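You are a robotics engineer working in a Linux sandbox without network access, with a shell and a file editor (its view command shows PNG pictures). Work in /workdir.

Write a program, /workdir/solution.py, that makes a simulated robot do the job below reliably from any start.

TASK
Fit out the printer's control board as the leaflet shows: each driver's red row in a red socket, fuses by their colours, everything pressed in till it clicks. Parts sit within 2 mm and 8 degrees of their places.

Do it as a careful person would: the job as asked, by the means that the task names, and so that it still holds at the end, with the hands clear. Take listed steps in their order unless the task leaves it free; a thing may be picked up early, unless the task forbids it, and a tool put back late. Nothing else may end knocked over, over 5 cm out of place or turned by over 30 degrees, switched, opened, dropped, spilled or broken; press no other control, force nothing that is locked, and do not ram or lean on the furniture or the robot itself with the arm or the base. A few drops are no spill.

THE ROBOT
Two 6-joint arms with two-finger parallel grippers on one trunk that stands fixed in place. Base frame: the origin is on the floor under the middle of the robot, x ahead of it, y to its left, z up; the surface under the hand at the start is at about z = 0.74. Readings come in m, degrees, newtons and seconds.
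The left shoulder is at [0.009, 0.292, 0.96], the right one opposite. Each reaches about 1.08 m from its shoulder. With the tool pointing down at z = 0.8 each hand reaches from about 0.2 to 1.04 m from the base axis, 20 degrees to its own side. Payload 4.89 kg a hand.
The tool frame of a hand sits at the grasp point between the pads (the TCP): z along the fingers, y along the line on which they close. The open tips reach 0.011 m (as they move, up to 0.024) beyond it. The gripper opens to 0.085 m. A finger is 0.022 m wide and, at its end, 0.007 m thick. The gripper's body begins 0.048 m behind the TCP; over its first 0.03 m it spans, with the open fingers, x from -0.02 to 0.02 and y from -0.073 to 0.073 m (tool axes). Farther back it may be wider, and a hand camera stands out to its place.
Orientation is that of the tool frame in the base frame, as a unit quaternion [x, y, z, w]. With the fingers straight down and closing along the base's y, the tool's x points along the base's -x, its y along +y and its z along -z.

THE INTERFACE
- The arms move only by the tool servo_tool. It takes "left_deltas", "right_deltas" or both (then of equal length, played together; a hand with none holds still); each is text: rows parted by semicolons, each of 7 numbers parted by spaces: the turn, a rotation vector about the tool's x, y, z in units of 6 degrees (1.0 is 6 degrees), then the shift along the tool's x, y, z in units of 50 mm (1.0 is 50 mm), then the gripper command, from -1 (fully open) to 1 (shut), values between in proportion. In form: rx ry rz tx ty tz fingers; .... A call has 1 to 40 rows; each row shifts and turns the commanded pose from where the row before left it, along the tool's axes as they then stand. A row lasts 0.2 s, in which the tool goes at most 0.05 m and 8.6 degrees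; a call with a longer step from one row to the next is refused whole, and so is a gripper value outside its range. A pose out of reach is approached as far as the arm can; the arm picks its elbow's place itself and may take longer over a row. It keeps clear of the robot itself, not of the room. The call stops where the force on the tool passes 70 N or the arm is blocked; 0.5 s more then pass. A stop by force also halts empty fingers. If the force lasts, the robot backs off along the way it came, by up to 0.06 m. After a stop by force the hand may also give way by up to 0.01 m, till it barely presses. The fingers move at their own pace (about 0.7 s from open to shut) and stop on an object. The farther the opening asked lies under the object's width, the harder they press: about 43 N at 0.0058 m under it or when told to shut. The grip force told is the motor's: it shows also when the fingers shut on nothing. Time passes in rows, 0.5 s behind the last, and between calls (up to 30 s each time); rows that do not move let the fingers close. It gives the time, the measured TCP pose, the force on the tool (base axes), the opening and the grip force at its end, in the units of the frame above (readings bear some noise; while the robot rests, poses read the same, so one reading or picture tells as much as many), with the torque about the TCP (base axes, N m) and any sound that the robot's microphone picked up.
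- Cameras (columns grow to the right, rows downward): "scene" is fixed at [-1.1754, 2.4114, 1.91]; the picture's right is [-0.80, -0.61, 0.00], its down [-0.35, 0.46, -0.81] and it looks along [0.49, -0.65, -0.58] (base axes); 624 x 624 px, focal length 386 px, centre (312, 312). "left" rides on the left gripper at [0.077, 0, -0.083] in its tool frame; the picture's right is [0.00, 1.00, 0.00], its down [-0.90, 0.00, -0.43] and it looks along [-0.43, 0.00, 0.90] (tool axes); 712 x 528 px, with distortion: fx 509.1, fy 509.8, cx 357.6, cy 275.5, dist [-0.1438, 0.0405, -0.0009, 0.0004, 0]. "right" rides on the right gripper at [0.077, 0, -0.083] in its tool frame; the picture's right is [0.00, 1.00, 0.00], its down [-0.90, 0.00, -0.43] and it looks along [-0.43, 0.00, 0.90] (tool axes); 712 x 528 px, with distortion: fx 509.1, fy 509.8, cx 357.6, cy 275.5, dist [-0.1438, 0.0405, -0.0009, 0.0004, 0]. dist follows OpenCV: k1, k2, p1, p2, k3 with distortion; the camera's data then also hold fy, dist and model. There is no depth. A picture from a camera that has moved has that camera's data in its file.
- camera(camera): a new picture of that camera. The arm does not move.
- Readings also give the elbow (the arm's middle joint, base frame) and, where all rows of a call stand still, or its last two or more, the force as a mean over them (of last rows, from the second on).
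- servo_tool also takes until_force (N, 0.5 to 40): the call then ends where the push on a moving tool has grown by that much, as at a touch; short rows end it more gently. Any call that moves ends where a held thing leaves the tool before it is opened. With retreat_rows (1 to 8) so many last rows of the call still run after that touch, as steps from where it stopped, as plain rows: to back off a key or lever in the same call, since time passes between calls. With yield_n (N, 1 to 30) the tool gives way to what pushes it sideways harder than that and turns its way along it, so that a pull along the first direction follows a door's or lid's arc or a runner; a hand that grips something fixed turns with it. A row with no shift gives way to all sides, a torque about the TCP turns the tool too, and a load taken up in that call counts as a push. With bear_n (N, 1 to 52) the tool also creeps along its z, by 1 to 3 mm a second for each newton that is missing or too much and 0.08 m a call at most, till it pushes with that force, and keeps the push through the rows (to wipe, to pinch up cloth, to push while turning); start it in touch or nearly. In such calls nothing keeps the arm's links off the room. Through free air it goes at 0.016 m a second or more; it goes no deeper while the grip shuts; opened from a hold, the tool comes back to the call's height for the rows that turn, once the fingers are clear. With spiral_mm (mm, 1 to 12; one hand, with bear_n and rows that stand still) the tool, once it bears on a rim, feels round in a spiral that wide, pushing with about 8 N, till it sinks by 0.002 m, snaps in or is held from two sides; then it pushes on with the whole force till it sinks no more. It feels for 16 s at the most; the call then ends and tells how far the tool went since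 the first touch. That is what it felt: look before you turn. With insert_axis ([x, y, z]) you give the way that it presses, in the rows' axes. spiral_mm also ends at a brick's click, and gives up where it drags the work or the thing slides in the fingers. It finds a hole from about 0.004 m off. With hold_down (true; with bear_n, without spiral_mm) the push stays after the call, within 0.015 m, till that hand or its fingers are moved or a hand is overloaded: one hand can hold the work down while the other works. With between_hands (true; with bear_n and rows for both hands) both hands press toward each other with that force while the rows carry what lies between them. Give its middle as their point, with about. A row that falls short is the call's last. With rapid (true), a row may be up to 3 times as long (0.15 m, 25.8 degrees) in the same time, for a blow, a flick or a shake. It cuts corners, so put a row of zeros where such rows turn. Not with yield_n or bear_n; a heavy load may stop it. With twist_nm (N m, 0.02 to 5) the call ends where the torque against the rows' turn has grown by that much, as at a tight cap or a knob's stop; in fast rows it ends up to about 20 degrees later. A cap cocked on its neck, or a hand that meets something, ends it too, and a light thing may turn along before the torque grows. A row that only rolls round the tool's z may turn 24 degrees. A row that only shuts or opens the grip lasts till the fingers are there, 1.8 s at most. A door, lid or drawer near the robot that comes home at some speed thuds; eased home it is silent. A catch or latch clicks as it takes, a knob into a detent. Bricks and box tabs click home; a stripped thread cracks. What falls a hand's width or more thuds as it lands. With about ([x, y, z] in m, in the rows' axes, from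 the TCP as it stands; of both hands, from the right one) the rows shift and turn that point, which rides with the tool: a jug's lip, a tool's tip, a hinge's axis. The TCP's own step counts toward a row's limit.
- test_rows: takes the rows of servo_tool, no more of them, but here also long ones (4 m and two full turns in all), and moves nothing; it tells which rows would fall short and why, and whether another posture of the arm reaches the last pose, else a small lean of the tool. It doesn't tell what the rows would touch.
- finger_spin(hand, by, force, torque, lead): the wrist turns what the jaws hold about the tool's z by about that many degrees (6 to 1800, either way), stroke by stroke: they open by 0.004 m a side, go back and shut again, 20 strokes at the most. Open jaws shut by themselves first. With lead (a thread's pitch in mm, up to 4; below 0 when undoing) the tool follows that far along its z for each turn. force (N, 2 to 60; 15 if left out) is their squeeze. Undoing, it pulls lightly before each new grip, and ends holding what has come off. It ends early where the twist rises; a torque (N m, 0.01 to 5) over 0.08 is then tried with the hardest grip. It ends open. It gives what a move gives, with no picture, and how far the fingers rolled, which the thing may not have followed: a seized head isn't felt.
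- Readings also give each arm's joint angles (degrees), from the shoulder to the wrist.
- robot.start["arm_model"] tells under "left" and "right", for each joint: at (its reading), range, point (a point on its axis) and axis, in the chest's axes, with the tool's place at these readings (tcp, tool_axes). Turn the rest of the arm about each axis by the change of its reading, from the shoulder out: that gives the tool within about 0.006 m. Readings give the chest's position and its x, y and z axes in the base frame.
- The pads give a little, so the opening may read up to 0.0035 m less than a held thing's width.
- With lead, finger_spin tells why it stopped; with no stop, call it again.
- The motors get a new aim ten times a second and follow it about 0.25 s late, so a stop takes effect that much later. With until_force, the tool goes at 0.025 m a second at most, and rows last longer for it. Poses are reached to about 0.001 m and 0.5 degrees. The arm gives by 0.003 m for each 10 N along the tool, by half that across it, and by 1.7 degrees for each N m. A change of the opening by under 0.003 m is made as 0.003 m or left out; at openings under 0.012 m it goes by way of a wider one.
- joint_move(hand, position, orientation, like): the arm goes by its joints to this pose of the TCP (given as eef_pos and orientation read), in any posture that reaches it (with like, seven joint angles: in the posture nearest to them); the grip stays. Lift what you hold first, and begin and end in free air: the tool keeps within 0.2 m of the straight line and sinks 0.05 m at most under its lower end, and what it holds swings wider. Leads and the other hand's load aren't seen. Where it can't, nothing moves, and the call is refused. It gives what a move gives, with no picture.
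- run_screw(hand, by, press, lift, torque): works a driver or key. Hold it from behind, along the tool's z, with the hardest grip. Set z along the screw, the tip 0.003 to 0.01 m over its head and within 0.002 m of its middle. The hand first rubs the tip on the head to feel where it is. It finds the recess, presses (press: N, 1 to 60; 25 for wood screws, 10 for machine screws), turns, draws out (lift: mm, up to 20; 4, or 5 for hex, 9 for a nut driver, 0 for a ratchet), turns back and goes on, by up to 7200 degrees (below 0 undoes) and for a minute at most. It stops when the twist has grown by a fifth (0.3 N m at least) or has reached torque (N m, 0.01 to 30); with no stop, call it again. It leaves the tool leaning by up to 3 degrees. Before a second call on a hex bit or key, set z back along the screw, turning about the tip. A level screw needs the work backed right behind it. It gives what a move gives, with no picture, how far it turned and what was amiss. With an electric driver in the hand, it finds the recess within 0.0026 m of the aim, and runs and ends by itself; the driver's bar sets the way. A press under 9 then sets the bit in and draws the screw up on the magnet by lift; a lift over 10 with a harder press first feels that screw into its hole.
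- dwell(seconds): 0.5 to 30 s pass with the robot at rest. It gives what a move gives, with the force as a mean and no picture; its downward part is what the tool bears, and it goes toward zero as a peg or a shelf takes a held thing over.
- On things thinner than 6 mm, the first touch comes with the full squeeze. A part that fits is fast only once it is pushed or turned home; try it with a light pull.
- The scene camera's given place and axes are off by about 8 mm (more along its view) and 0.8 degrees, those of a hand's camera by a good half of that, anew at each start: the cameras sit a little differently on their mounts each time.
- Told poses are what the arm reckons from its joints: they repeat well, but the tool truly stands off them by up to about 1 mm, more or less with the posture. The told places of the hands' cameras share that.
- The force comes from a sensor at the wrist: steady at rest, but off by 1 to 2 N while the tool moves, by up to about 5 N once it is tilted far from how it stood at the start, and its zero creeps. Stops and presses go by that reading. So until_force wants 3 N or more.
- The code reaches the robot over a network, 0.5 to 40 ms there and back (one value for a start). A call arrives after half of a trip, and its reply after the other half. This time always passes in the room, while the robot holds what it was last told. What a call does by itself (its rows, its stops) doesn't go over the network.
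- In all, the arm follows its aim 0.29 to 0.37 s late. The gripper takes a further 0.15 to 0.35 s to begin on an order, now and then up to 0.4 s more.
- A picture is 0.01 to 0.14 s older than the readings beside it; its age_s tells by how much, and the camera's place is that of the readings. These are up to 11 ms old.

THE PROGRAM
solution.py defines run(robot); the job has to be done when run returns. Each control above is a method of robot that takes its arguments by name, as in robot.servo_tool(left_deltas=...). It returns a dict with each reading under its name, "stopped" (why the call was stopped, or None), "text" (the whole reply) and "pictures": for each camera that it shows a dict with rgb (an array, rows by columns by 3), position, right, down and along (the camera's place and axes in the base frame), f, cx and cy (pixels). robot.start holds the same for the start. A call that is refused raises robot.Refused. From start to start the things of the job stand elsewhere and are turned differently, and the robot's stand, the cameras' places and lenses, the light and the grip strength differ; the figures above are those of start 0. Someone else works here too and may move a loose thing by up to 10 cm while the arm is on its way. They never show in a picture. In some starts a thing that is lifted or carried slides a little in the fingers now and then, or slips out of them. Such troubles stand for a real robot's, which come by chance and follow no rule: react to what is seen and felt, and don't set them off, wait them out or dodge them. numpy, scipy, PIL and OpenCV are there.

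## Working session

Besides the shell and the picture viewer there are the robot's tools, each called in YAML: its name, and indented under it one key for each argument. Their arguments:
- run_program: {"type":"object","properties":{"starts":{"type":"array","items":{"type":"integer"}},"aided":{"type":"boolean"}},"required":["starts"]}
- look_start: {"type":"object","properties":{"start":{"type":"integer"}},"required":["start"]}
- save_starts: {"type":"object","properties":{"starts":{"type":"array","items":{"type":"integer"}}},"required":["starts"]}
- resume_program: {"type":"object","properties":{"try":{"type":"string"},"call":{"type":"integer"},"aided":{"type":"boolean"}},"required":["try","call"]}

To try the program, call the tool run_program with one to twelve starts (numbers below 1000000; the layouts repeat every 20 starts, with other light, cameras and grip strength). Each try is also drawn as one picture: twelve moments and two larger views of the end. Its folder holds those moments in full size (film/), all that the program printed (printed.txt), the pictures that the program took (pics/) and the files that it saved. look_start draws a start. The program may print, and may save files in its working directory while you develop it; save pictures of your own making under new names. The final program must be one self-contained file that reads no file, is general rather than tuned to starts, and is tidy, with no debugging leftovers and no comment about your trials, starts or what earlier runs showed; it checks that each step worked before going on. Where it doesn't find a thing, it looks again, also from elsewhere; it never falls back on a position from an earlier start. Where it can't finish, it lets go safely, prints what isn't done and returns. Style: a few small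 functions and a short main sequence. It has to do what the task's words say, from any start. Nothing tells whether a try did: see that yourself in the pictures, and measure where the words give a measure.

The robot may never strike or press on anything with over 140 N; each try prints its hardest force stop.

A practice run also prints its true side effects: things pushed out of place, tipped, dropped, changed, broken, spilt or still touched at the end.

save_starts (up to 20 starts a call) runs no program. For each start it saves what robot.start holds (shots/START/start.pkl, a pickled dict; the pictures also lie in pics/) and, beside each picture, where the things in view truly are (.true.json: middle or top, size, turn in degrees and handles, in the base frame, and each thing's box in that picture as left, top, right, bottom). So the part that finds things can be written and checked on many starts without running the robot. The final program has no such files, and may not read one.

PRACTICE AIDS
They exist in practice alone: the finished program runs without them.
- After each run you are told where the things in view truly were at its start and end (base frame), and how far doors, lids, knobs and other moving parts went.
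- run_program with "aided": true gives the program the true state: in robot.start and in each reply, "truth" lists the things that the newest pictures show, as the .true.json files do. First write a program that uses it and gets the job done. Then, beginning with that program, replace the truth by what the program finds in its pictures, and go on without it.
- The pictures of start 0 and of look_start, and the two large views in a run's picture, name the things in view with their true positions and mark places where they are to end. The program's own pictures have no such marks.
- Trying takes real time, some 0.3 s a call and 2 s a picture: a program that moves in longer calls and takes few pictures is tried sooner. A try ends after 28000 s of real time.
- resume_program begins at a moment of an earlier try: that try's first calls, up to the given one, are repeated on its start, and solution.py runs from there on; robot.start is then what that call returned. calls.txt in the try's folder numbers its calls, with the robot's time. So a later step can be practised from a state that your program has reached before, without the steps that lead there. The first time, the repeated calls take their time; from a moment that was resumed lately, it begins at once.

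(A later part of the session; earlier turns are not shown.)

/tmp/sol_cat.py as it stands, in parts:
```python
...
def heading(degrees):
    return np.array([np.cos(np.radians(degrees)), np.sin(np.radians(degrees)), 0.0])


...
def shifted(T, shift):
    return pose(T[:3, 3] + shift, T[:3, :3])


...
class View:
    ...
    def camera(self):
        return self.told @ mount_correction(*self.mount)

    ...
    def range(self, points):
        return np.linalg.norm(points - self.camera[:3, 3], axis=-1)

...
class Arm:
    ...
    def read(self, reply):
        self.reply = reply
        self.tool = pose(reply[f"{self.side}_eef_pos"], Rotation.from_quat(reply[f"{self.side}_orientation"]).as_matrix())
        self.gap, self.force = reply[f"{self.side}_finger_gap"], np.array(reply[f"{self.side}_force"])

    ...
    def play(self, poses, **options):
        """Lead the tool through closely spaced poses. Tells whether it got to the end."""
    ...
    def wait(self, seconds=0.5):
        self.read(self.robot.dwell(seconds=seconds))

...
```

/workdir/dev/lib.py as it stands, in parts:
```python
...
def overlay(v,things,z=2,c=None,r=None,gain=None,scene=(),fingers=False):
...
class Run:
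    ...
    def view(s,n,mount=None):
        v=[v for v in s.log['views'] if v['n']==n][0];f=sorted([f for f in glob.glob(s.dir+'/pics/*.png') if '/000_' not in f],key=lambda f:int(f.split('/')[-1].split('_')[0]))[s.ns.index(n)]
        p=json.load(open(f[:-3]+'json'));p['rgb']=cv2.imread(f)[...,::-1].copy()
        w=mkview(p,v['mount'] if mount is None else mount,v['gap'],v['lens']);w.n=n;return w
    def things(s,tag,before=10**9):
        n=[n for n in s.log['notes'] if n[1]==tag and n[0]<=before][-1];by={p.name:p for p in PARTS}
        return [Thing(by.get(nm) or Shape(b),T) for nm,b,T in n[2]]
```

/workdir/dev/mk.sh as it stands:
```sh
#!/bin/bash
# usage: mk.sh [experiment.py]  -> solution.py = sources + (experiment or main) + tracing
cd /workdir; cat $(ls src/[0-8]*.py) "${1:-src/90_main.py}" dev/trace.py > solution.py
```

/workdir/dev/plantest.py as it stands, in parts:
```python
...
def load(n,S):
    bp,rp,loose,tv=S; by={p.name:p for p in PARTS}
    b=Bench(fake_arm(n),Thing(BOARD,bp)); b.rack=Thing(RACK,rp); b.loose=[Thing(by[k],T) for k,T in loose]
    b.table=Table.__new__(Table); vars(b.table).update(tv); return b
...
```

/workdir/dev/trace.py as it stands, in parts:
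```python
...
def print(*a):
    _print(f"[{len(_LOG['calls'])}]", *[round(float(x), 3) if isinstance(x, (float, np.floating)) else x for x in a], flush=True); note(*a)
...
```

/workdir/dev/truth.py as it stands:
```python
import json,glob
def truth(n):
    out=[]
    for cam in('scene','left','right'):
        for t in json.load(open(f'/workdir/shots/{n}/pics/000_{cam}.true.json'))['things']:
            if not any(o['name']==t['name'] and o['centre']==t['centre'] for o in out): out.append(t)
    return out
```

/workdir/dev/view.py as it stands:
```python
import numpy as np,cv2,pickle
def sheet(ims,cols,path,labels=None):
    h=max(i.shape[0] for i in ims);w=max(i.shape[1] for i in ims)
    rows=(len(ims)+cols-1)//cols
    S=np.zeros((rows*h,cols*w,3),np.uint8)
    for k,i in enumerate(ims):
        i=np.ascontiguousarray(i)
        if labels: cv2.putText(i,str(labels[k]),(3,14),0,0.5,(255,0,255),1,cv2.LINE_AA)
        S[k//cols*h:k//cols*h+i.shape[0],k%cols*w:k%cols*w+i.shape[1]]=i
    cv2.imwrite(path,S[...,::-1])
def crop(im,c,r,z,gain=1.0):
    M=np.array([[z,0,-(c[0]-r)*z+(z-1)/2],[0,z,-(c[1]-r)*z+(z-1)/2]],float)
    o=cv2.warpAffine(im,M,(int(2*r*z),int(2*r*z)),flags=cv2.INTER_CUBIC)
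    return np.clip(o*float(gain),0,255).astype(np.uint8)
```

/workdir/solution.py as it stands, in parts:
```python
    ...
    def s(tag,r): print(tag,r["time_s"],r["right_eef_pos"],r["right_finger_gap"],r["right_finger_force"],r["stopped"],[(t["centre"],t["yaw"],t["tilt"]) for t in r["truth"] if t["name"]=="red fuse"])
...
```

resume_program:
  try: "runs/011_start0"
  call: 103
  aided: true

```text
start 0: the program ran to its end; ended at 260 s after 15 calls; force stops 0; side effects: none; picture: runs/012_start0/film.png
truly, at the start (base frame, m): control unit middle [0.875, -0.177, 0.786], turned -94.0 degrees; stepper driver middle [0.713, -0.037, 0.747], turned 156.0 degrees; stepper driver middle [0.707, 0.043, 0.747], turned 89.0 degrees; stepper driver middle [0.778, -0.039, 0.747], turned -31.0 degrees; stepper driver middle [0.929, 0.033, 0.747], turned -46.0 degrees; stepper driver middle [0.751, 0.007, 0.747], turned -98.0 degrees; red fuse middle [0.939, -0.335, 0.742], turned -55.0 degrees; blue fuse middle [0.699, -0.391, 0.742], turned 91.0 degrees; yellow fuse middle [0.877, -0.451, 0.742], turned -150.0 degrees; relay middle [0.76, -0.448, 0.748], turned 125.0 degrees; terminal plug middle [0.704, -0.264, 0.746], turned 123.0 degrees; terminal plug middle [0.643, -0.378, 0.746], turned -7.0 degrees; fan mount middle [0.681, -0.164, 0.747], turned 35.0 degrees; fuse rack middle [0.802, -0.32, 0.745], turned -90.0 degrees; red tape gun middle [0.816, 0.209, 0.769], turned 10.0 degrees
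truly, at the end (base frame, m): control unit middle [0.875, -0.177, 0.786], turned -94.0 degrees; stepper driver middle [0.898, -0.122, 0.807], turned -94.0 degrees; stepper driver middle [0.707, 0.043, 0.747], turned 89.0 degrees; stepper driver middle [0.778, -0.039, 0.747], turned -31.0 degrees; stepper driver middle [0.929, 0.033, 0.747], turned -46.0 degrees; stepper driver middle [0.751, 0.007, 0.747], turned -98.0 degrees; red fuse middle [0.968, -0.281, 0.742], turned -94.0 degrees; terminal plug middle [0.704, -0.264, 0.746], turned 123.0 degrees; fan mount middle [0.681, -0.164, 0.747], turned 35.0 degrees; fuse rack middle [0.802, -0.32, 0.745], turned -90.0 degrees; control board leaflet middle [1.083, -0.146, 0.873], turned -92.0 degrees; red tape gun middle [0.816, 0.209, 0.769], turned 10.0 degrees; shipping carton left bottom flap middle [0.7, 0.625, 0.748], turned to 0.0 degrees (shut 90.0, open 0.0); shipping carton front bottom flap middle [0.696, 0.595, 0.742], turned to 0.0 degrees (shut 90.0, open 0.0)
truly, parts that move: shipping carton left bottom flap turns from 90 (shut) to 0 (open) degrees: 0 at the start, 0 to 0 on the way, 0 at the end; shipping carton front bottom flap turns from 90 (shut) to 0 (open) degrees: 0 at the start, 0 to 0 on the way, 0 at the end; shipping carton right bottom flap turns from 90 (shut) to 0 (open) degrees: -0 at the start, -0 to -0 on the way, -0 at the end; shipping carton right wall turns from 90 (shut) to 0 (open) degrees: 2 at the start, 2 to 2 on the way, 2 at the end
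['stopped', 'text', 'time_s', 'chest position', 'chest axes', 'truth', 'pictures', 'arm_model']
up 245.4 [0.9339, -0.3301, 0.8736] 0.0192 43.1 None [([0.939, -0.336, 0.851], -50.0, 88)]
dwell 248.0 [0.9339, -0.33, 0.8737] 0.0192 42.7 None [([0.939, -0.336, 0.851], -50.0, 88)]
dwell 250.5 [0.9339, -0.33, 0.8737] 0.0192 42.8 None [([0.939, -0.336, 0.851], -50.0, 88)]
dwell 253.0 [0.9339, -0.33, 0.8737] 0.0192 42.5 None [([0.939, -0.336, 0.851], -51.0, 88)]
row 253.9 [0.9339, -0.33, 0.8737] 0.0192 42.9 None [([0.939, -0.336, 0.851], -51.0, 88)]
row 254.7 [0.9143, -0.3111, 0.8738] 0.0192 43.3 None [([0.92, -0.317, 0.852], -48.0, 88)]
row 255.7 [0.894, -0.2923, 0.8743] 0.0 32.9 stopped in row 1 (right hand): the held thing left the tool; the commanded pose is now the measured one [([0.973, -0.28, 0.746], -149.0, 66)]
row 256.6 [0.8741, -0.2736, 0.8738] 0.0 32.3 None [([0.968, -0.281, 0.742], -94.0, 88)]
row 257.4 [0.8545, -0.2545, 0.8745] 0.0 32.3 None [([0.968, -0.281, 0.742], -94.0, 88)]
row 258.2 [0.8338, -0.2355, 0.8743] 0.0 32.2 None [([0.968, -0.281, 0.742], -94.0, 88)]
row 259.1 [0.8145, -0.2162, 0.8742] 0.0 32.0 None [([0.968, -0.281, 0.742], -94.0, 88)]
row 259.9 [0.7951, -0.1971, 0.8741] 0.0 32.3 None [([0.968, -0.281, 0.742], -94.0, 88)]
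```

```bash
cd /workdir; ls runs/012_start0/pics; cat > /tmp/b.py <<'E'
exec(open('dev/lib.py').read())
fs=sorted(glob.glob('runs/012_start0/pics/*right.png'))
R=Run('011_start0')
ims=[crop(cv2.imread(fs[-2])[...,::-1],(357,380),100,3,1.3)]
for n in (71,74):
    v=R.view(n); held,board=R.things('sight',n); ims.append(overlay(v,[held,board],3,(357,330),100,scene=[held,board]))
sheet(ims,3,'v/s.png')
E
python3 /tmp/b.py
```

```text
129_right.json
129_right.png
134_right.json
134_right.png
143_right.json
143_right.png
```

View /workdir/v/s.png

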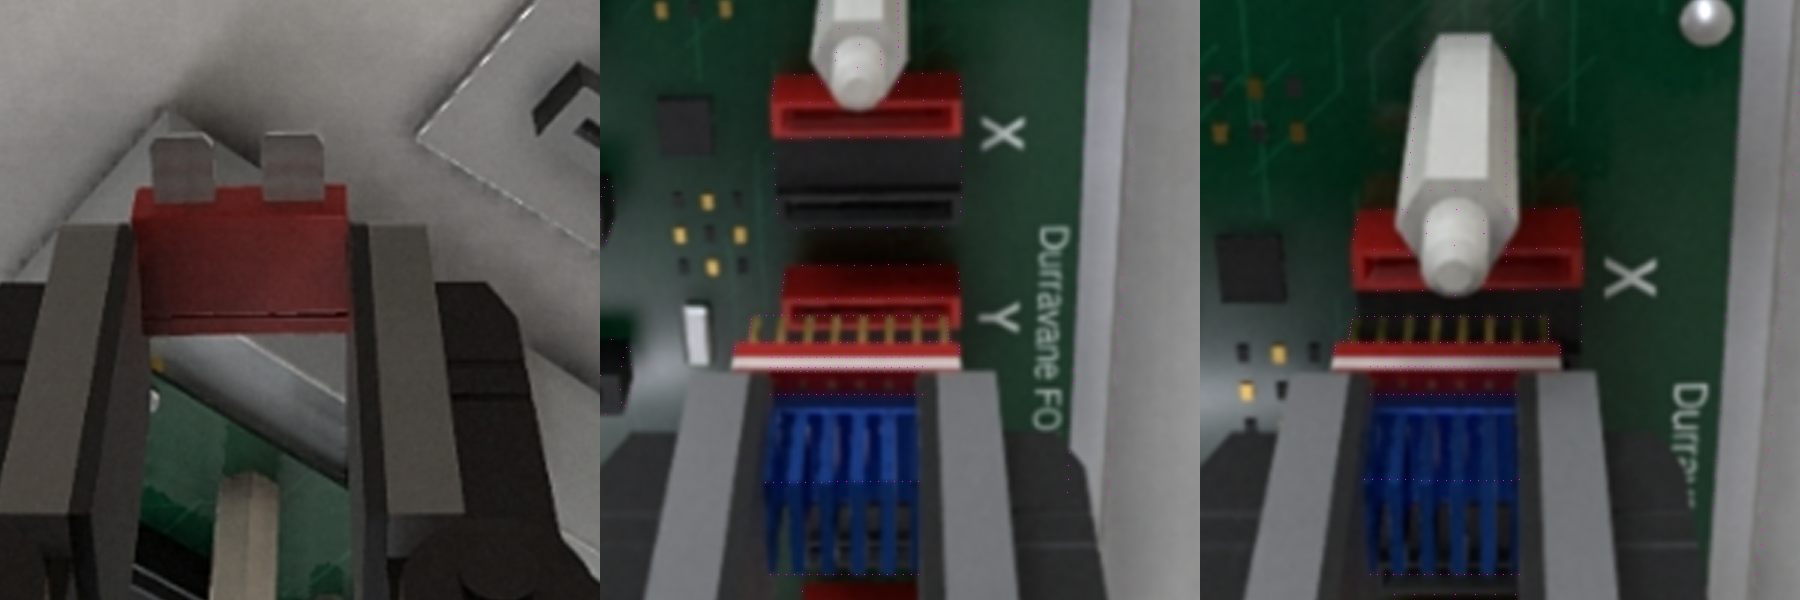

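```bash
cd /workdir; cat > solution.py <<'E'
def run(robot):
    def s(tag,r): print(tag,r["time_s"],r["right_eef_pos"],r["right_finger_gap"],r["right_finger_force"],bool(r["stopped"]),[(t["centre"],t["yaw"],t["tilt"]) for t in r["truth"] if t["name"]=="red fuse"])
    for k in range(4): s("up",robot.servo_tool(right_deltas="0 0 0 0 0 -0.1 1"))
    for k in range(24):
        r=robot.servo_tool(right_deltas="0 0 0 0 %s 0 1"%(0.2 if k%8<4 else -0.2)); s("side",r)
        if r["stopped"]: break
E
```

```text
(no output)
```

resume_program:
  try: "runs/011_start0"
  call: 103
  aided: true

```text
start 0: the program ran to its end; ended at 266 s after 28 calls; force stops 0; side effects: cb fuse red is still touched; picture: runs/013_start0/film.png
truly, at the start (base frame, m): control unit middle [0.875, -0.177, 0.786], turned -94.0 degrees; stepper driver middle [0.713, -0.037, 0.747], turned 156.0 degrees; stepper driver middle [0.707, 0.043, 0.747], turned 89.0 degrees; stepper driver middle [0.778, -0.039, 0.747], turned -31.0 degrees; stepper driver middle [0.929, 0.033, 0.747], turned -46.0 degrees; stepper driver middle [0.751, 0.007, 0.747], turned -98.0 degrees; red fuse middle [0.939, -0.335, 0.742], turned -55.0 degrees; blue fuse middle [0.699, -0.391, 0.742], turned 91.0 degrees; yellow fuse middle [0.877, -0.451, 0.742], turned -150.0 degrees; relay middle [0.76, -0.448, 0.748], turned 125.0 degrees; terminal plug middle [0.704, -0.264, 0.746], turned 123.0 degrees; terminal plug middle [0.643, -0.378, 0.746], turned -7.0 degrees; fan mount middle [0.681, -0.164, 0.747], turned 35.0 degrees; fuse rack middle [0.802, -0.32, 0.745], turned -90.0 degrees; red tape gun middle [0.816, 0.209, 0.769], turned 10.0 degrees
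truly, at the end (base frame, m): control unit middle [0.875, -0.177, 0.786], turned -94.0 degrees; red fuse middle [0.938, -0.337, 0.762], turned -50.0 degrees; yellow fuse middle [0.877, -0.451, 0.742], turned -150.0 degrees; fan mount middle [0.681, -0.164, 0.747], turned 35.0 degrees; fuse rack middle [0.802, -0.32, 0.745], turned -90.0 degrees; control board leaflet middle [1.083, -0.146, 0.873], turned -92.0 degrees; shipping carton left bottom flap middle [0.7, 0.625, 0.748], turned to 0.0 degrees (shut 90.0, open 0.0); shipping carton front bottom flap middle [0.696, 0.595, 0.742], turned to 0.0 degrees (shut 90.0, open 0.0)
truly, parts that move: shipping carton left bottom flap turns from 90 (shut) to 0 (open) degrees: 0 at the start, 0 to 0 on the way, 0 at the end; shipping carton front bottom flap turns from 90 (shut) to 0 (open) degrees: 0 at the start, 0 to 0 on the way, 0 at the end
, 88)]
up 244.3 [0.9334, -0.3306, 0.7748] 0.0192 42.4 False [([0.939, -0.337, 0.752], -51.0, 88)]
up 245.1 [0.9333, -0.3305, 0.7794] 0.0192 43.1 False [([0.939, -0.337, 0.757], -50.0, 88)]
up 245.9 [0.9333, -0.3304, 0.7846] 0.0192 42.3 False [([0.939, -0.337, 0.762], -50.0, 88)]
side 246.9 [0.9246, -0.3371, 0.7847] 0.0192 42.8 False [([0.93, -0.343, 0.762], -50.0, 88)]
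side 247.8 [0.9167, -0.3422, 0.7843] 0.0192 43.0 False [([0.922, -0.348, 0.762], -50.0, 88)]
side 248.6 [0.9085, -0.3476, 0.784] 0.0192 42.6 False [([0.914, -0.354, 0.762], -51.0, 88)]
side 249.4 [0.9008, -0.3541, 0.7841] 0.0192 42.8 False [([0.906, -0.36, 0.762], -51.0, 88)]
side 250.3 [0.9081, -0.3481, 0.7841] 0.0192 42.7 False [([0.914, -0.354, 0.762], -50.0, 88)]
side 251.1 [0.9162, -0.342, 0.7845] 0.0192 42.5 False [([0.922, -0.348, 0.762], -50.0, 88)]
side 251.9 [0.925, -0.3367, 0.7846] 0.0192 43.1 False [([0.931, -0.343, 0.762], -50.0, 88)]
side 252.8 [0.9328, -0.3304, 0.7847] 0.0192 42.9 False [([0.938, -0.337, 0.762], -50.0, 88)]
side 253.6 [0.9248, -0.3365, 0.7846] 0.0192 42.3 False [([0.93, -0.343, 0.762], -51.0, 88)]
side 254.4 [0.9163, -0.3422, 0.7838] 0.0192 43.1 False [([0.922, -0.348, 0.762], -51.0, 88)]
side 255.3 [0.9084, -0.3479, 0.7841] 0.0192 42.8 False [([0.914, -0.354, 0.762], -51.0, 88)]
side 256.1 [0.9004, -0.3538, 0.7838] 0.0192 43.0 False [([0.906, -0.36, 0.762], -51.0, 88)]
side 257.1 [0.9085, -0.3478, 0.7842] 0.0192 43.6 False [([0.914, -0.354, 0.762], -50.0, 88)]
side 257.9 [0.9167, -0.3422, 0.785] 0.0192 42.8 False [([0.922, -0.348, 0.763], -50.0, 88)]
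side 258.8 [0.9245, -0.3364, 0.7848] 0.0192 42.7 False [([0.93, -0.342, 0.762], -50.0, 88)]
side 259.6 [0.9329, -0.3305, 0.7845] 0.0192 42.4 False [([0.939, -0.337, 0.762], -50.0, 88)]
side 260.4 [0.9242, -0.3366, 0.7848] 0.0192 42.8 False [([0.93, -0.343, 0.763], -51.0, 88)]
side 261.3 [0.9162, -0.3423, 0.7842] 0.0192 42.4 False [([0.922, -0.348, 0.762], -51.0, 88)]
side 262.1 [0.9085, -0.3479, 0.7842] 0.0192 42.5 False [([0.914, -0.354, 0.762], -51.0, 88)]
side 263.0 [0.9001, -0.3537, 0.7839] 0.0192 42.5 False [([0.906, -0.36, 0.762], -52.0, 88)]
side 263.8 [0.9083, -0.3479, 0.7841] 0.0192 42.8 False [([0.914, -0.354, 0.762], -50.0, 88)]
side 264.6 [0.9161, -0.3424, 0.7846] 0.0192 42.6 False [([0.922, -0.348, 0.762], -50.0, 88)]
side 265.5 [0.9244, -0.3362, 0.7845] 0.0192 42.4 False [([0.93, -0.342, 0.762], -50.0, 88)]
side 266.3 [0.9326, -0.3306, 0.7849] 0.0192 43.0 False [([0.938, -0.337, 0.762], -50.0, 88)]
```

```bash
cd /workdir; cat > solution.py <<'E'
import numpy as np, pickle
def run(robot):
    log=[]
    robot.servo_tool(right_deltas="0 0 0 0 0 -0.3 1")
    def go(tag,row,n):
        for k in range(n):
            r=robot.servo_tool(right_deltas=" ".join(map(str,row))+" 1"); log.append((tag,r["right_eef_pos"],r["right_orientation"],r["right_joint angles"]))
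    go("0",[0]*6,1)
    for name,i,s in(("y",4,.004),("x",3,.004),("rx",0,.008),("ry",1,.008)):
        for sign in(1,-1):
            row=[0]*6; row[i]=sign*s; go(name+("+" if sign>0 else "-"),row,12)
    pickle.dump(log,open("log.pkl","wb"))
E
```

```text
(no output)
```

resume_program:
  try: "runs/011_start0"
  call: 75
  aided: true

```text
start 0: the program ran to its end; ended at 278 s after 98 calls; force stops 0; side effects: cb driver0 is still touched; picture: runs/014_start0/film.png
truly, at the start (base frame, m): control unit middle [0.875, -0.177, 0.786], turned -94.0 degrees; stepper driver middle [0.713, -0.037, 0.747], turned 156.0 degrees; stepper driver middle [0.707, 0.043, 0.747], turned 89.0 degrees; stepper driver middle [0.778, -0.039, 0.747], turned -31.0 degrees; stepper driver middle [0.929, 0.033, 0.747], turned -46.0 degrees; stepper driver middle [0.751, 0.007, 0.747], turned -98.0 degrees; red fuse middle [0.939, -0.335, 0.742], turned -55.0 degrees; blue fuse middle [0.699, -0.391, 0.742], turned 91.0 degrees; yellow fuse middle [0.877, -0.451, 0.742], turned -150.0 degrees; relay middle [0.76, -0.448, 0.748], turned 125.0 degrees; terminal plug middle [0.704, -0.264, 0.746], turned 123.0 degrees; terminal plug middle [0.643, -0.378, 0.746], turned -7.0 degrees; fan mount middle [0.681, -0.164, 0.747], turned 35.0 degrees; fuse rack middle [0.802, -0.32, 0.745], turned -90.0 degrees; red tape gun middle [0.816, 0.209, 0.769], turned 10.0 degrees
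truly, at the end (base frame, m): control unit middle [0.875, -0.177, 0.786], turned -94.0 degrees; stepper driver middle [0.897, -0.123, 0.83], turned -94.0 degrees; stepper driver middle [0.707, 0.043, 0.747], turned 89.0 degrees; stepper driver middle [0.778, -0.039, 0.747], turned -31.0 degrees; stepper driver middle [0.929, 0.033, 0.747], turned -46.0 degrees; stepper driver middle [0.751, 0.007, 0.747], turned -98.0 degrees; red fuse middle [0.939, -0.335, 0.742], turned -55.0 degrees; terminal plug middle [0.704, -0.264, 0.746], turned 123.0 degrees; fan mount middle [0.681, -0.164, 0.747], turned 35.0 degrees; control board leaflet middle [1.083, -0.146, 0.873], turned -92.0 degrees; fuse rack middle [0.802, -0.32, 0.745], turned -90.0 degrees; red tape gun middle [0.816, 0.209, 0.769], turned 10.0 degrees; shipping carton left bottom flap middle [0.7, 0.625, 0.748], turned to 0.0 degrees (shut 90.0, open 0.0); shipping carton front bottom flap middle [0.696, 0.595, 0.742], turned to 0.0 degrees (shut 90.0, open 0.0)
truly, parts that move: shipping carton left bottom flap turns from 90 (shut) to 0 (open) degrees: 0 at the start, 0 to 0 on the way, 0 at the end; shipping carton front bottom flap turns from 90 (shut) to 0 (open) degrees: 0 at the start, 0 to 0 on the way, 0 at the end; shipping carton right bottom flap turns from 90 (shut) to 0 (open) degrees: -0 at the start, -0 to -0 on the way, -0 at the end; shipping carton right wall turns from 90 (shut) to 0 (open) degrees: 2 at the start, 2 to 2 on the way, 2 at the end
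```

```bash
cd /workdir; python3 - <<'E'
import pickle,numpy as np,itertools
L=pickle.load(open('runs/014_start0/log.pkl','rb')); p0=np.array(L[0][1]); j0=np.array(L[0][3]); print(L[0])
for tag,g in itertools.groupby(L[1:],key=lambda x:x[0]):
    g=list(g); P=(np.array([x[1] for x in g])-p0)*1e3; J=np.array([x[3] for x in g])-j0
    print(tag)
    for k,nm in enumerate('xyz'): print('  ',nm,' '.join(f'{v:5.1f}' for v in P[:,k]))
    for k in (0,1,3,4,5):
        if np.ptp(J[:,k])>.05: print('  j%d'%k,' '.join(f'{v:5.1f}' for v in J[:,k]))
E
```

```text
('0', [0.8969, -0.1242, 0.8537], [0.731, 0.683, 0.006, -0.008], [10.5, 65.5, 0.0, 30.4, 96.0, 88.9, 104.4])
y+
   x   0.0   0.0   0.0   1.2   1.1   1.1   1.1   1.1   2.5   2.4   2.4   2.4
   y   0.0   0.0   0.0  -0.2   0.0   0.0   0.0  -0.1  -0.4  -0.2  -0.2  -0.2
   z   0.0   0.0   0.0  -0.1   0.1   0.1   0.1   0.1   0.3   0.5   0.4   0.4
  j0   0.0   0.0   0.0   0.0   0.0   0.0   0.0   0.0  -0.1   0.0   0.0   0.0
  j1   0.0   0.0   0.0   0.3   0.2   0.2   0.2   0.2   0.6   0.5   0.6   0.6
  j3   0.0   0.0   0.0  -0.5  -0.5  -0.5  -0.5  -0.5  -1.1  -1.1  -1.1  -1.1
  j4   0.0   0.0   0.0  -0.3  -0.3  -0.3  -0.3  -0.3  -0.6  -0.6  -0.6  -0.6
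y-
   x   2.4   2.4   2.4   2.4   1.6   1.6   0.8   0.8   0.8   0.8   0.8   0.2
   y  -0.2  -0.2  -0.2  -0.2  -0.8  -0.8   0.1   0.1   0.1   0.1   0.1  -0.5
   z   0.4   0.4   0.4   0.4   0.3   0.3   0.2   0.2   0.2   0.2   0.2   0.4
  j0   0.0   0.0   0.0   0.0  -0.1  -0.1   0.0   0.0   0.0   0.0   0.0  -0.1
  j1   0.6   0.6   0.6   0.6   0.3   0.3   0.2   0.2   0.2   0.2   0.2  -0.1
  j3  -1.1  -1.1  -1.1  -1.1  -0.5  -0.6  -0.4  -0.4  -0.4  -0.4  -0.4   0.1
  j4  -0.6  -0.6  -0.6  -0.6  -0.3  -0.3  -0.2  -0.2  -0.2  -0.2  -0.2   0.0
x+
   x   0.1   0.2   0.3   0.3   0.3   0.3   0.3   0.3  -0.2   0.5   0.6   0.6
   y  -0.5   1.0   0.9   0.9   1.0   0.9   0.9   0.9   1.7   2.0   2.1   2.1
   z   0.3   0.5   0.5   0.5   0.5   0.5   0.5   0.5   0.3   0.3   0.3   0.3
  j0   0.0   0.0   0.0   0.0   0.0   0.0   0.0   0.0   0.1   0.1   0.1   0.1
  j1  -0.1   0.1   0.1   0.1   0.1   0.1   0.1   0.1   0.0   0.3   0.3   0.3
  j3   0.1  -0.2  -0.2  -0.2  -0.2  -0.2  -0.2  -0.2  -0.1  -0.6  -0.6  -0.6
  j4   0.0  -0.2  -0.1  -0.1  -0.1  -0.1  -0.1  -0.1  -0.1  -0.3  -0.3  -0.3
x-
   x   0.6   0.6   0.6  -0.2  -0.3   0.2   0.2   0.2   0.2   0.2   0.2   0.2
   y   2.1   2.1   2.1   1.8   1.7   0.7   0.8   0.8   0.8   0.8   0.8  -0.7
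   z   0.3   0.3   0.3   0.4   0.3  -0.1   0.0   0.0   0.0   0.0   0.0   0.4
  j0   0.1   0.1   0.1   0.1   0.1   0.0   0.0   0.0   0.0   0.0   0.0  -0.1
  j1   0.3   0.3   0.3   0.0   0.0   0.1   0.1   0.1   0.1   0.1   0.1  -0.1
  j3  -0.6  -0.6  -0.6   0.0   0.0  -0.2  -0.2  -0.2  -0.2  -0.2  -0.2   0.1
  j4  -0.3  -0.3  -0.3   0.0  -0.1  -0.1  -0.1  -0.1  -0.1  -0.1  -0.1   0.0
rx+
   x   0.1   0.1   0.1   0.1   0.1   0.1   0.1   0.4   0.3   0.3   0.3   0.3
   y  -0.6  -0.6  -0.6  -0.6  -0.6  -0.6  -0.6  -0.7  -0.5  -0.5  -0.5  -0.5
   z   0.4   0.4   0.4   0.4   0.4   0.4   0.4   0.3   0.6   0.5   0.5   0.5
  j1  -0.1  -0.1  -0.1  -0.1  -0.1  -0.1  -0.1   0.6   0.5   0.5   0.5   0.5
  j3   0.1   0.1   0.1   0.1   0.1   0.1   0.1  -1.3  -1.1  -1.2  -1.2  -1.2
  j4   0.0   0.0   0.0   0.0   0.0   0.0   0.0  -1.3  -1.2  -1.2  -1.2  -1.2
  j5   0.0   0.0   0.0   0.0   0.0   0.0   0.0  -0.2  -0.1  -0.1  -0.1  -0.1
rx-
   x   0.3   0.3   0.3   0.3   0.3   0.3   0.3   0.3   0.3   0.3   0.1   0.3
   y  -0.5  -0.5  -0.5  -0.5  -0.5  -0.5  -0.5  -0.5  -0.5  -0.5  -0.5  -0.4
   z   0.5   0.5   0.5   0.5   0.5   0.5   0.5   0.5   0.5   0.5   0.5   0.5
  j0  -0.1  -0.1  -0.1  -0.1  -0.1  -0.1  -0.1  -0.1  -0.1  -0.1   0.0   0.0
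  j1   0.5   0.5   0.5   0.5   0.5   0.5   0.5   0.5   0.5   0.5  -0.1   0.0
  j3  -1.2  -1.2  -1.2  -1.2  -1.2  -1.2  -1.2  -1.2  -1.2  -1.2   0.1   0.0
  j4  -1.2  -1.2  -1.2  -1.2  -1.2  -1.2  -1.2  -1.2  -1.2  -1.2   0.1  -0.1
  j5  -0.1  -0.1  -0.1  -0.1  -0.1  -0.1  -0.1  -0.1  -0.1  -0.1   0.0   0.0
ry+
   x   0.3   0.3   0.3   0.3   0.3   0.3   0.3   0.3   0.3   0.3   0.3   0.3
   y  -0.4  -0.4  -0.4  -0.4  -0.4  -0.4  -0.4  -0.3  -0.3  -0.3  -0.3  -0.3
   z   0.6   0.6   0.6   0.6   0.6   0.6   0.6   0.4   0.4   0.4   0.4   0.4
  j0   0.0   0.0   0.0   0.0   0.0   0.0   0.0  -0.2  -0.2  -0.2  -0.2  -0.2
  j1   0.0   0.0   0.0   0.0   0.0   0.0   0.0  -0.3  -0.3  -0.3  -0.3  -0.3
  j3   0.0   0.0   0.0   0.0   0.0   0.0   0.0   0.8   0.7   0.7   0.7   0.7
  j4  -0.1  -0.1  -0.1  -0.1  -0.1  -0.1  -0.1   0.6   0.6   0.6   0.6   0.6
  j5   0.0   0.0   0.0   0.0   0.0   0.0   0.0  -0.7  -0.6  -0.6  -0.6  -0.6
ry-
   x   0.3   0.3   0.3   0.3   0.3   0.3   0.3   0.2   0.3   0.3   0.3   0.3
   y  -0.3  -0.3  -0.3  -0.3  -0.3  -0.3  -0.3  -0.2  -0.2  -0.2  -0.2  -0.2
   z   0.4   0.4   0.4   0.4   0.4   0.4   0.4   0.5   0.4   0.4   0.4   0.4
  j0  -0.2  -0.2  -0.2  -0.2  -0.2  -0.2  -0.2   0.0   0.0   0.0   0.0   0.0
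  j1  -0.3  -0.3  -0.3  -0.3  -0.3  -0.3  -0.3   0.0   0.0   0.0   0.0   0.0
  j3   0.7   0.7   0.7   0.7   0.7   0.7   0.7   0.0   0.0   0.0   0.0   0.0
  j4   0.6   0.6   0.6   0.6   0.6   0.6   0.6  -0.1   0.0   0.0   0.0   0.0
  j5  -0.6  -0.6  -0.6  -0.6  -0.6  -0.6  -0.6   0.1   0.0   0.0   0.0   0.0
```

```bash
cd /workdir; cat > dev/e5.py <<'E'
def run(robot):
    robot.start['pictures'] = robot.camera(camera='right')['pictures']
    arm = Arm(robot, 'right'); arm.opening = 0
    arm.play([shifted(arm.aim, 0.015 * Z)]); home = arm.aim; log = []
    rng = np.random.default_rng(0)
    def rec(tag): log.append((tag, (arm.aim - home)[:3, 3] * 1e3, (arm.tool - arm.aim)[:3, 3] * 1e3, arm.reply['right_joint angles']))
    for mode in ('plain', 'wide', 'fast'):
        for k in range(10):
            T = shifted(home, np.r_[rng.uniform(-1, 1, 2), 0] * MM)
            tang = heading(21 + 90)
            if mode == 'plain': arm.play([shifted(T, 3 * MM * Z), T])
            if mode == 'wide': arm.play([shifted(T, 6 * MM * Z + 3 * MM * tang), shifted(T, 6 * MM * Z), shifted(T, 3 * MM * Z), T])
            if mode == 'fast': arm.play([shifted(T, 8 * MM * Z), T])
            rec(mode); arm.wait(); rec(mode + ' wait')
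            arm.play([shifted(T, -j * MM * Z) for j in (1, 2, 3)]); rec(mode + ' down')
    pickle.dump(log, open('log.pkl', 'wb'))
E
dev/mk.sh dev/e5.py
```

```text
(no output)
```

resume_program:
  try: "runs/011_start0"
  call: 75
  aided: true

```text
start 0: the program ran to its end; ended at 300 s after 92 calls; force stops 0; side effects: cb driver0 is still touched; picture: runs/015_start0/film.png
truly, at the start (base frame, m): control unit middle [0.875, -0.177, 0.786], turned -94.0 degrees; stepper driver middle [0.713, -0.037, 0.747], turned 156.0 degrees; stepper driver middle [0.707, 0.043, 0.747], turned 89.0 degrees; stepper driver middle [0.778, -0.039, 0.747], turned -31.0 degrees; stepper driver middle [0.929, 0.033, 0.747], turned -46.0 degrees; stepper driver middle [0.751, 0.007, 0.747], turned -98.0 degrees; red fuse middle [0.939, -0.335, 0.742], turned -55.0 degrees; blue fuse middle [0.699, -0.391, 0.742], turned 91.0 degrees; yellow fuse middle [0.877, -0.451, 0.742], turned -150.0 degrees; relay middle [0.76, -0.448, 0.748], turned 125.0 degrees; terminal plug middle [0.704, -0.264, 0.746], turned 123.0 degrees; terminal plug middle [0.643, -0.378, 0.746], turned -7.0 degrees; fan mount middle [0.681, -0.164, 0.747], turned 35.0 degrees; fuse rack middle [0.802, -0.32, 0.745], turned -90.0 degrees; red tape gun middle [0.816, 0.209, 0.769], turned 10.0 degrees
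truly, at the end (base frame, m): control unit middle [0.875, -0.177, 0.786], turned -94.0 degrees; stepper driver middle [0.896, -0.123, 0.827], turned -94.0 degrees; stepper driver middle [0.778, -0.039, 0.747], turned -31.0 degrees; terminal plug middle [0.704, -0.264, 0.746], turned 123.0 degrees; fan mount middle [0.681, -0.164, 0.747], turned 35.0 degrees; control board leaflet middle [1.083, -0.146, 0.873], turned -92.0 degrees; red tape gun middle [0.816, 0.209, 0.769], turned 10.0 degrees; shipping carton left bottom flap middle [0.7, 0.625, 0.748], turned to 0.0 degrees (shut 90.0, open 0.0); shipping carton front bottom flap middle [0.696, 0.595, 0.742], turned to 0.0 degrees (shut 90.0, open 0.0)
truly, parts that move: shipping carton left bottom flap turns from 90 (shut) to 0 (open) degrees: 0 at the start, 0 to 0 on the way, 0 at the end; shipping carton front bottom flap turns from 90 (shut) to 0 (open) degrees: 0 at the start, 0 to 0 on the way, 0 at the end
[92] cpu 0.292
```

```bash
cd /workdir; python3 - <<'E'
import pickle,numpy as np
L=pickle.load(open('runs/015_start0/log.pkl','rb')); a=np.radians(21); R=np.array([[np.cos(a),np.sin(a),0],[-np.sin(a),np.cos(a),0],[0,0,1]])
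for tag in dict.fromkeys(x[0] for x in L):
    g=[x for x in L if x[0]==tag]; C=np.array([x[1] for x in g])@R.T; E=np.array([x[2] for x in g])@R.T
    print(tag)
    if ' ' not in tag: print('   cmd t',' '.join(f'{v:5.2f}' for v in C[:,1]))
    for k,nm in enumerate('rtz'): print('   err',nm,' '.join(f'{v:5.2f}' for v in E[:,k]))
E
```

```text
plain
   cmd t -0.57 -0.61  0.53  0.40  0.80 -1.15 -1.09 -0.74 -0.16 -0.04
   err r -0.19  0.09 -0.08  0.20 -0.17 -0.10 -0.45 -0.17 -0.17  0.13
   err t  0.61 -0.04  0.35  0.24 -0.15  0.57  0.50 -0.15  0.39  0.06
   err z  0.00 -0.30  0.30  0.20 -0.30 -0.30 -0.10  0.00  0.10  0.00
plain wait
   err r -0.32  0.06 -0.08  0.20 -0.17 -0.07 -0.45 -0.17 -0.08  0.13
   err t  0.55 -0.13  0.35  0.24 -0.15  0.67  0.50 -0.15  0.35  0.06
   err z -0.20  0.00  0.40  0.30 -0.20 -0.30  0.00  0.20  0.10  0.00
plain down
   err r -0.10  0.04 -0.12  0.35  0.17 -0.02 -0.17 -0.32 -0.27  0.17
   err t  0.57  0.09  0.26  0.08 -0.39  0.22  0.39  0.01  0.42  0.15
   err z -0.20 -0.50  0.10 -0.10 -0.20 -0.30 -0.30  0.10  0.20 -0.30
wide
   cmd t -0.42  0.17 -0.26  0.58  0.14 -0.33  0.62 -0.41  0.75 -0.60
   err r -0.40 -0.17 -0.57 -0.02 -0.30 -0.15 -0.37 -0.40 -0.37 -0.71
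   err t  0.37  0.39 -0.10  0.22  0.33  0.17  0.14  0.37  0.14  0.38
   err z  0.00 -0.20  0.50  0.10 -0.10  0.30  0.10  0.30  0.30  0.40
wide wait
   err r -0.49 -0.17 -0.67  0.07 -0.40 -0.15 -0.47 -0.49 -0.47 -0.80
   err t  0.40  0.39 -0.07  0.19  0.37  0.17  0.18  0.40  0.18  0.42
   err z  0.00 -0.20  0.50  0.30  0.10  0.40  0.10  0.30  0.10  0.30
wide down
   err r -0.40  0.05 -0.41  0.07 -0.28  0.13 -0.55 -0.58 -0.58 -0.65
   err t  0.37  0.41  0.05  0.19  0.11  0.06  0.53  0.44  0.44  0.25
   err z -0.50  0.10  0.20 -0.20  0.00  0.10 -0.20  0.20  0.10  0.40
fast
   cmd t -0.41 -0.35  0.82  0.37  0.94 -0.68 -1.13 -0.55  0.60 -0.66
   err r -0.27 -0.50 -0.51  0.13 -0.18 -0.56 -0.79 -0.75 -0.57 -0.68
   err t  0.42  0.09  0.62  0.06  0.93  0.22  0.73  0.83 -0.10  0.47
   err z  0.50  0.80  0.20  0.60  0.90  0.80  0.50  0.90  0.30  0.40
fast wait
   err r -0.40 -0.60 -0.57  0.04 -0.27 -0.62 -0.88 -0.94 -0.67 -0.75
   err t  0.37  0.12  0.75  0.09  0.96  0.34  0.77  0.90 -0.07  0.29
   err z  0.40  0.80  0.20  0.60  0.90  0.70  0.50  0.70  0.40  0.50
fast down
   err r -0.15 -0.47 -0.70  0.09 -0.09 -0.68 -0.57 -0.91 -0.85 -0.58
   err t  0.17  0.18  0.70  0.50  0.89  0.47  0.75  0.99  0.86  0.44
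   err z  0.60  0.70  0.20  0.50  0.60  0.80  0.00  0.30  0.30  0.10
```

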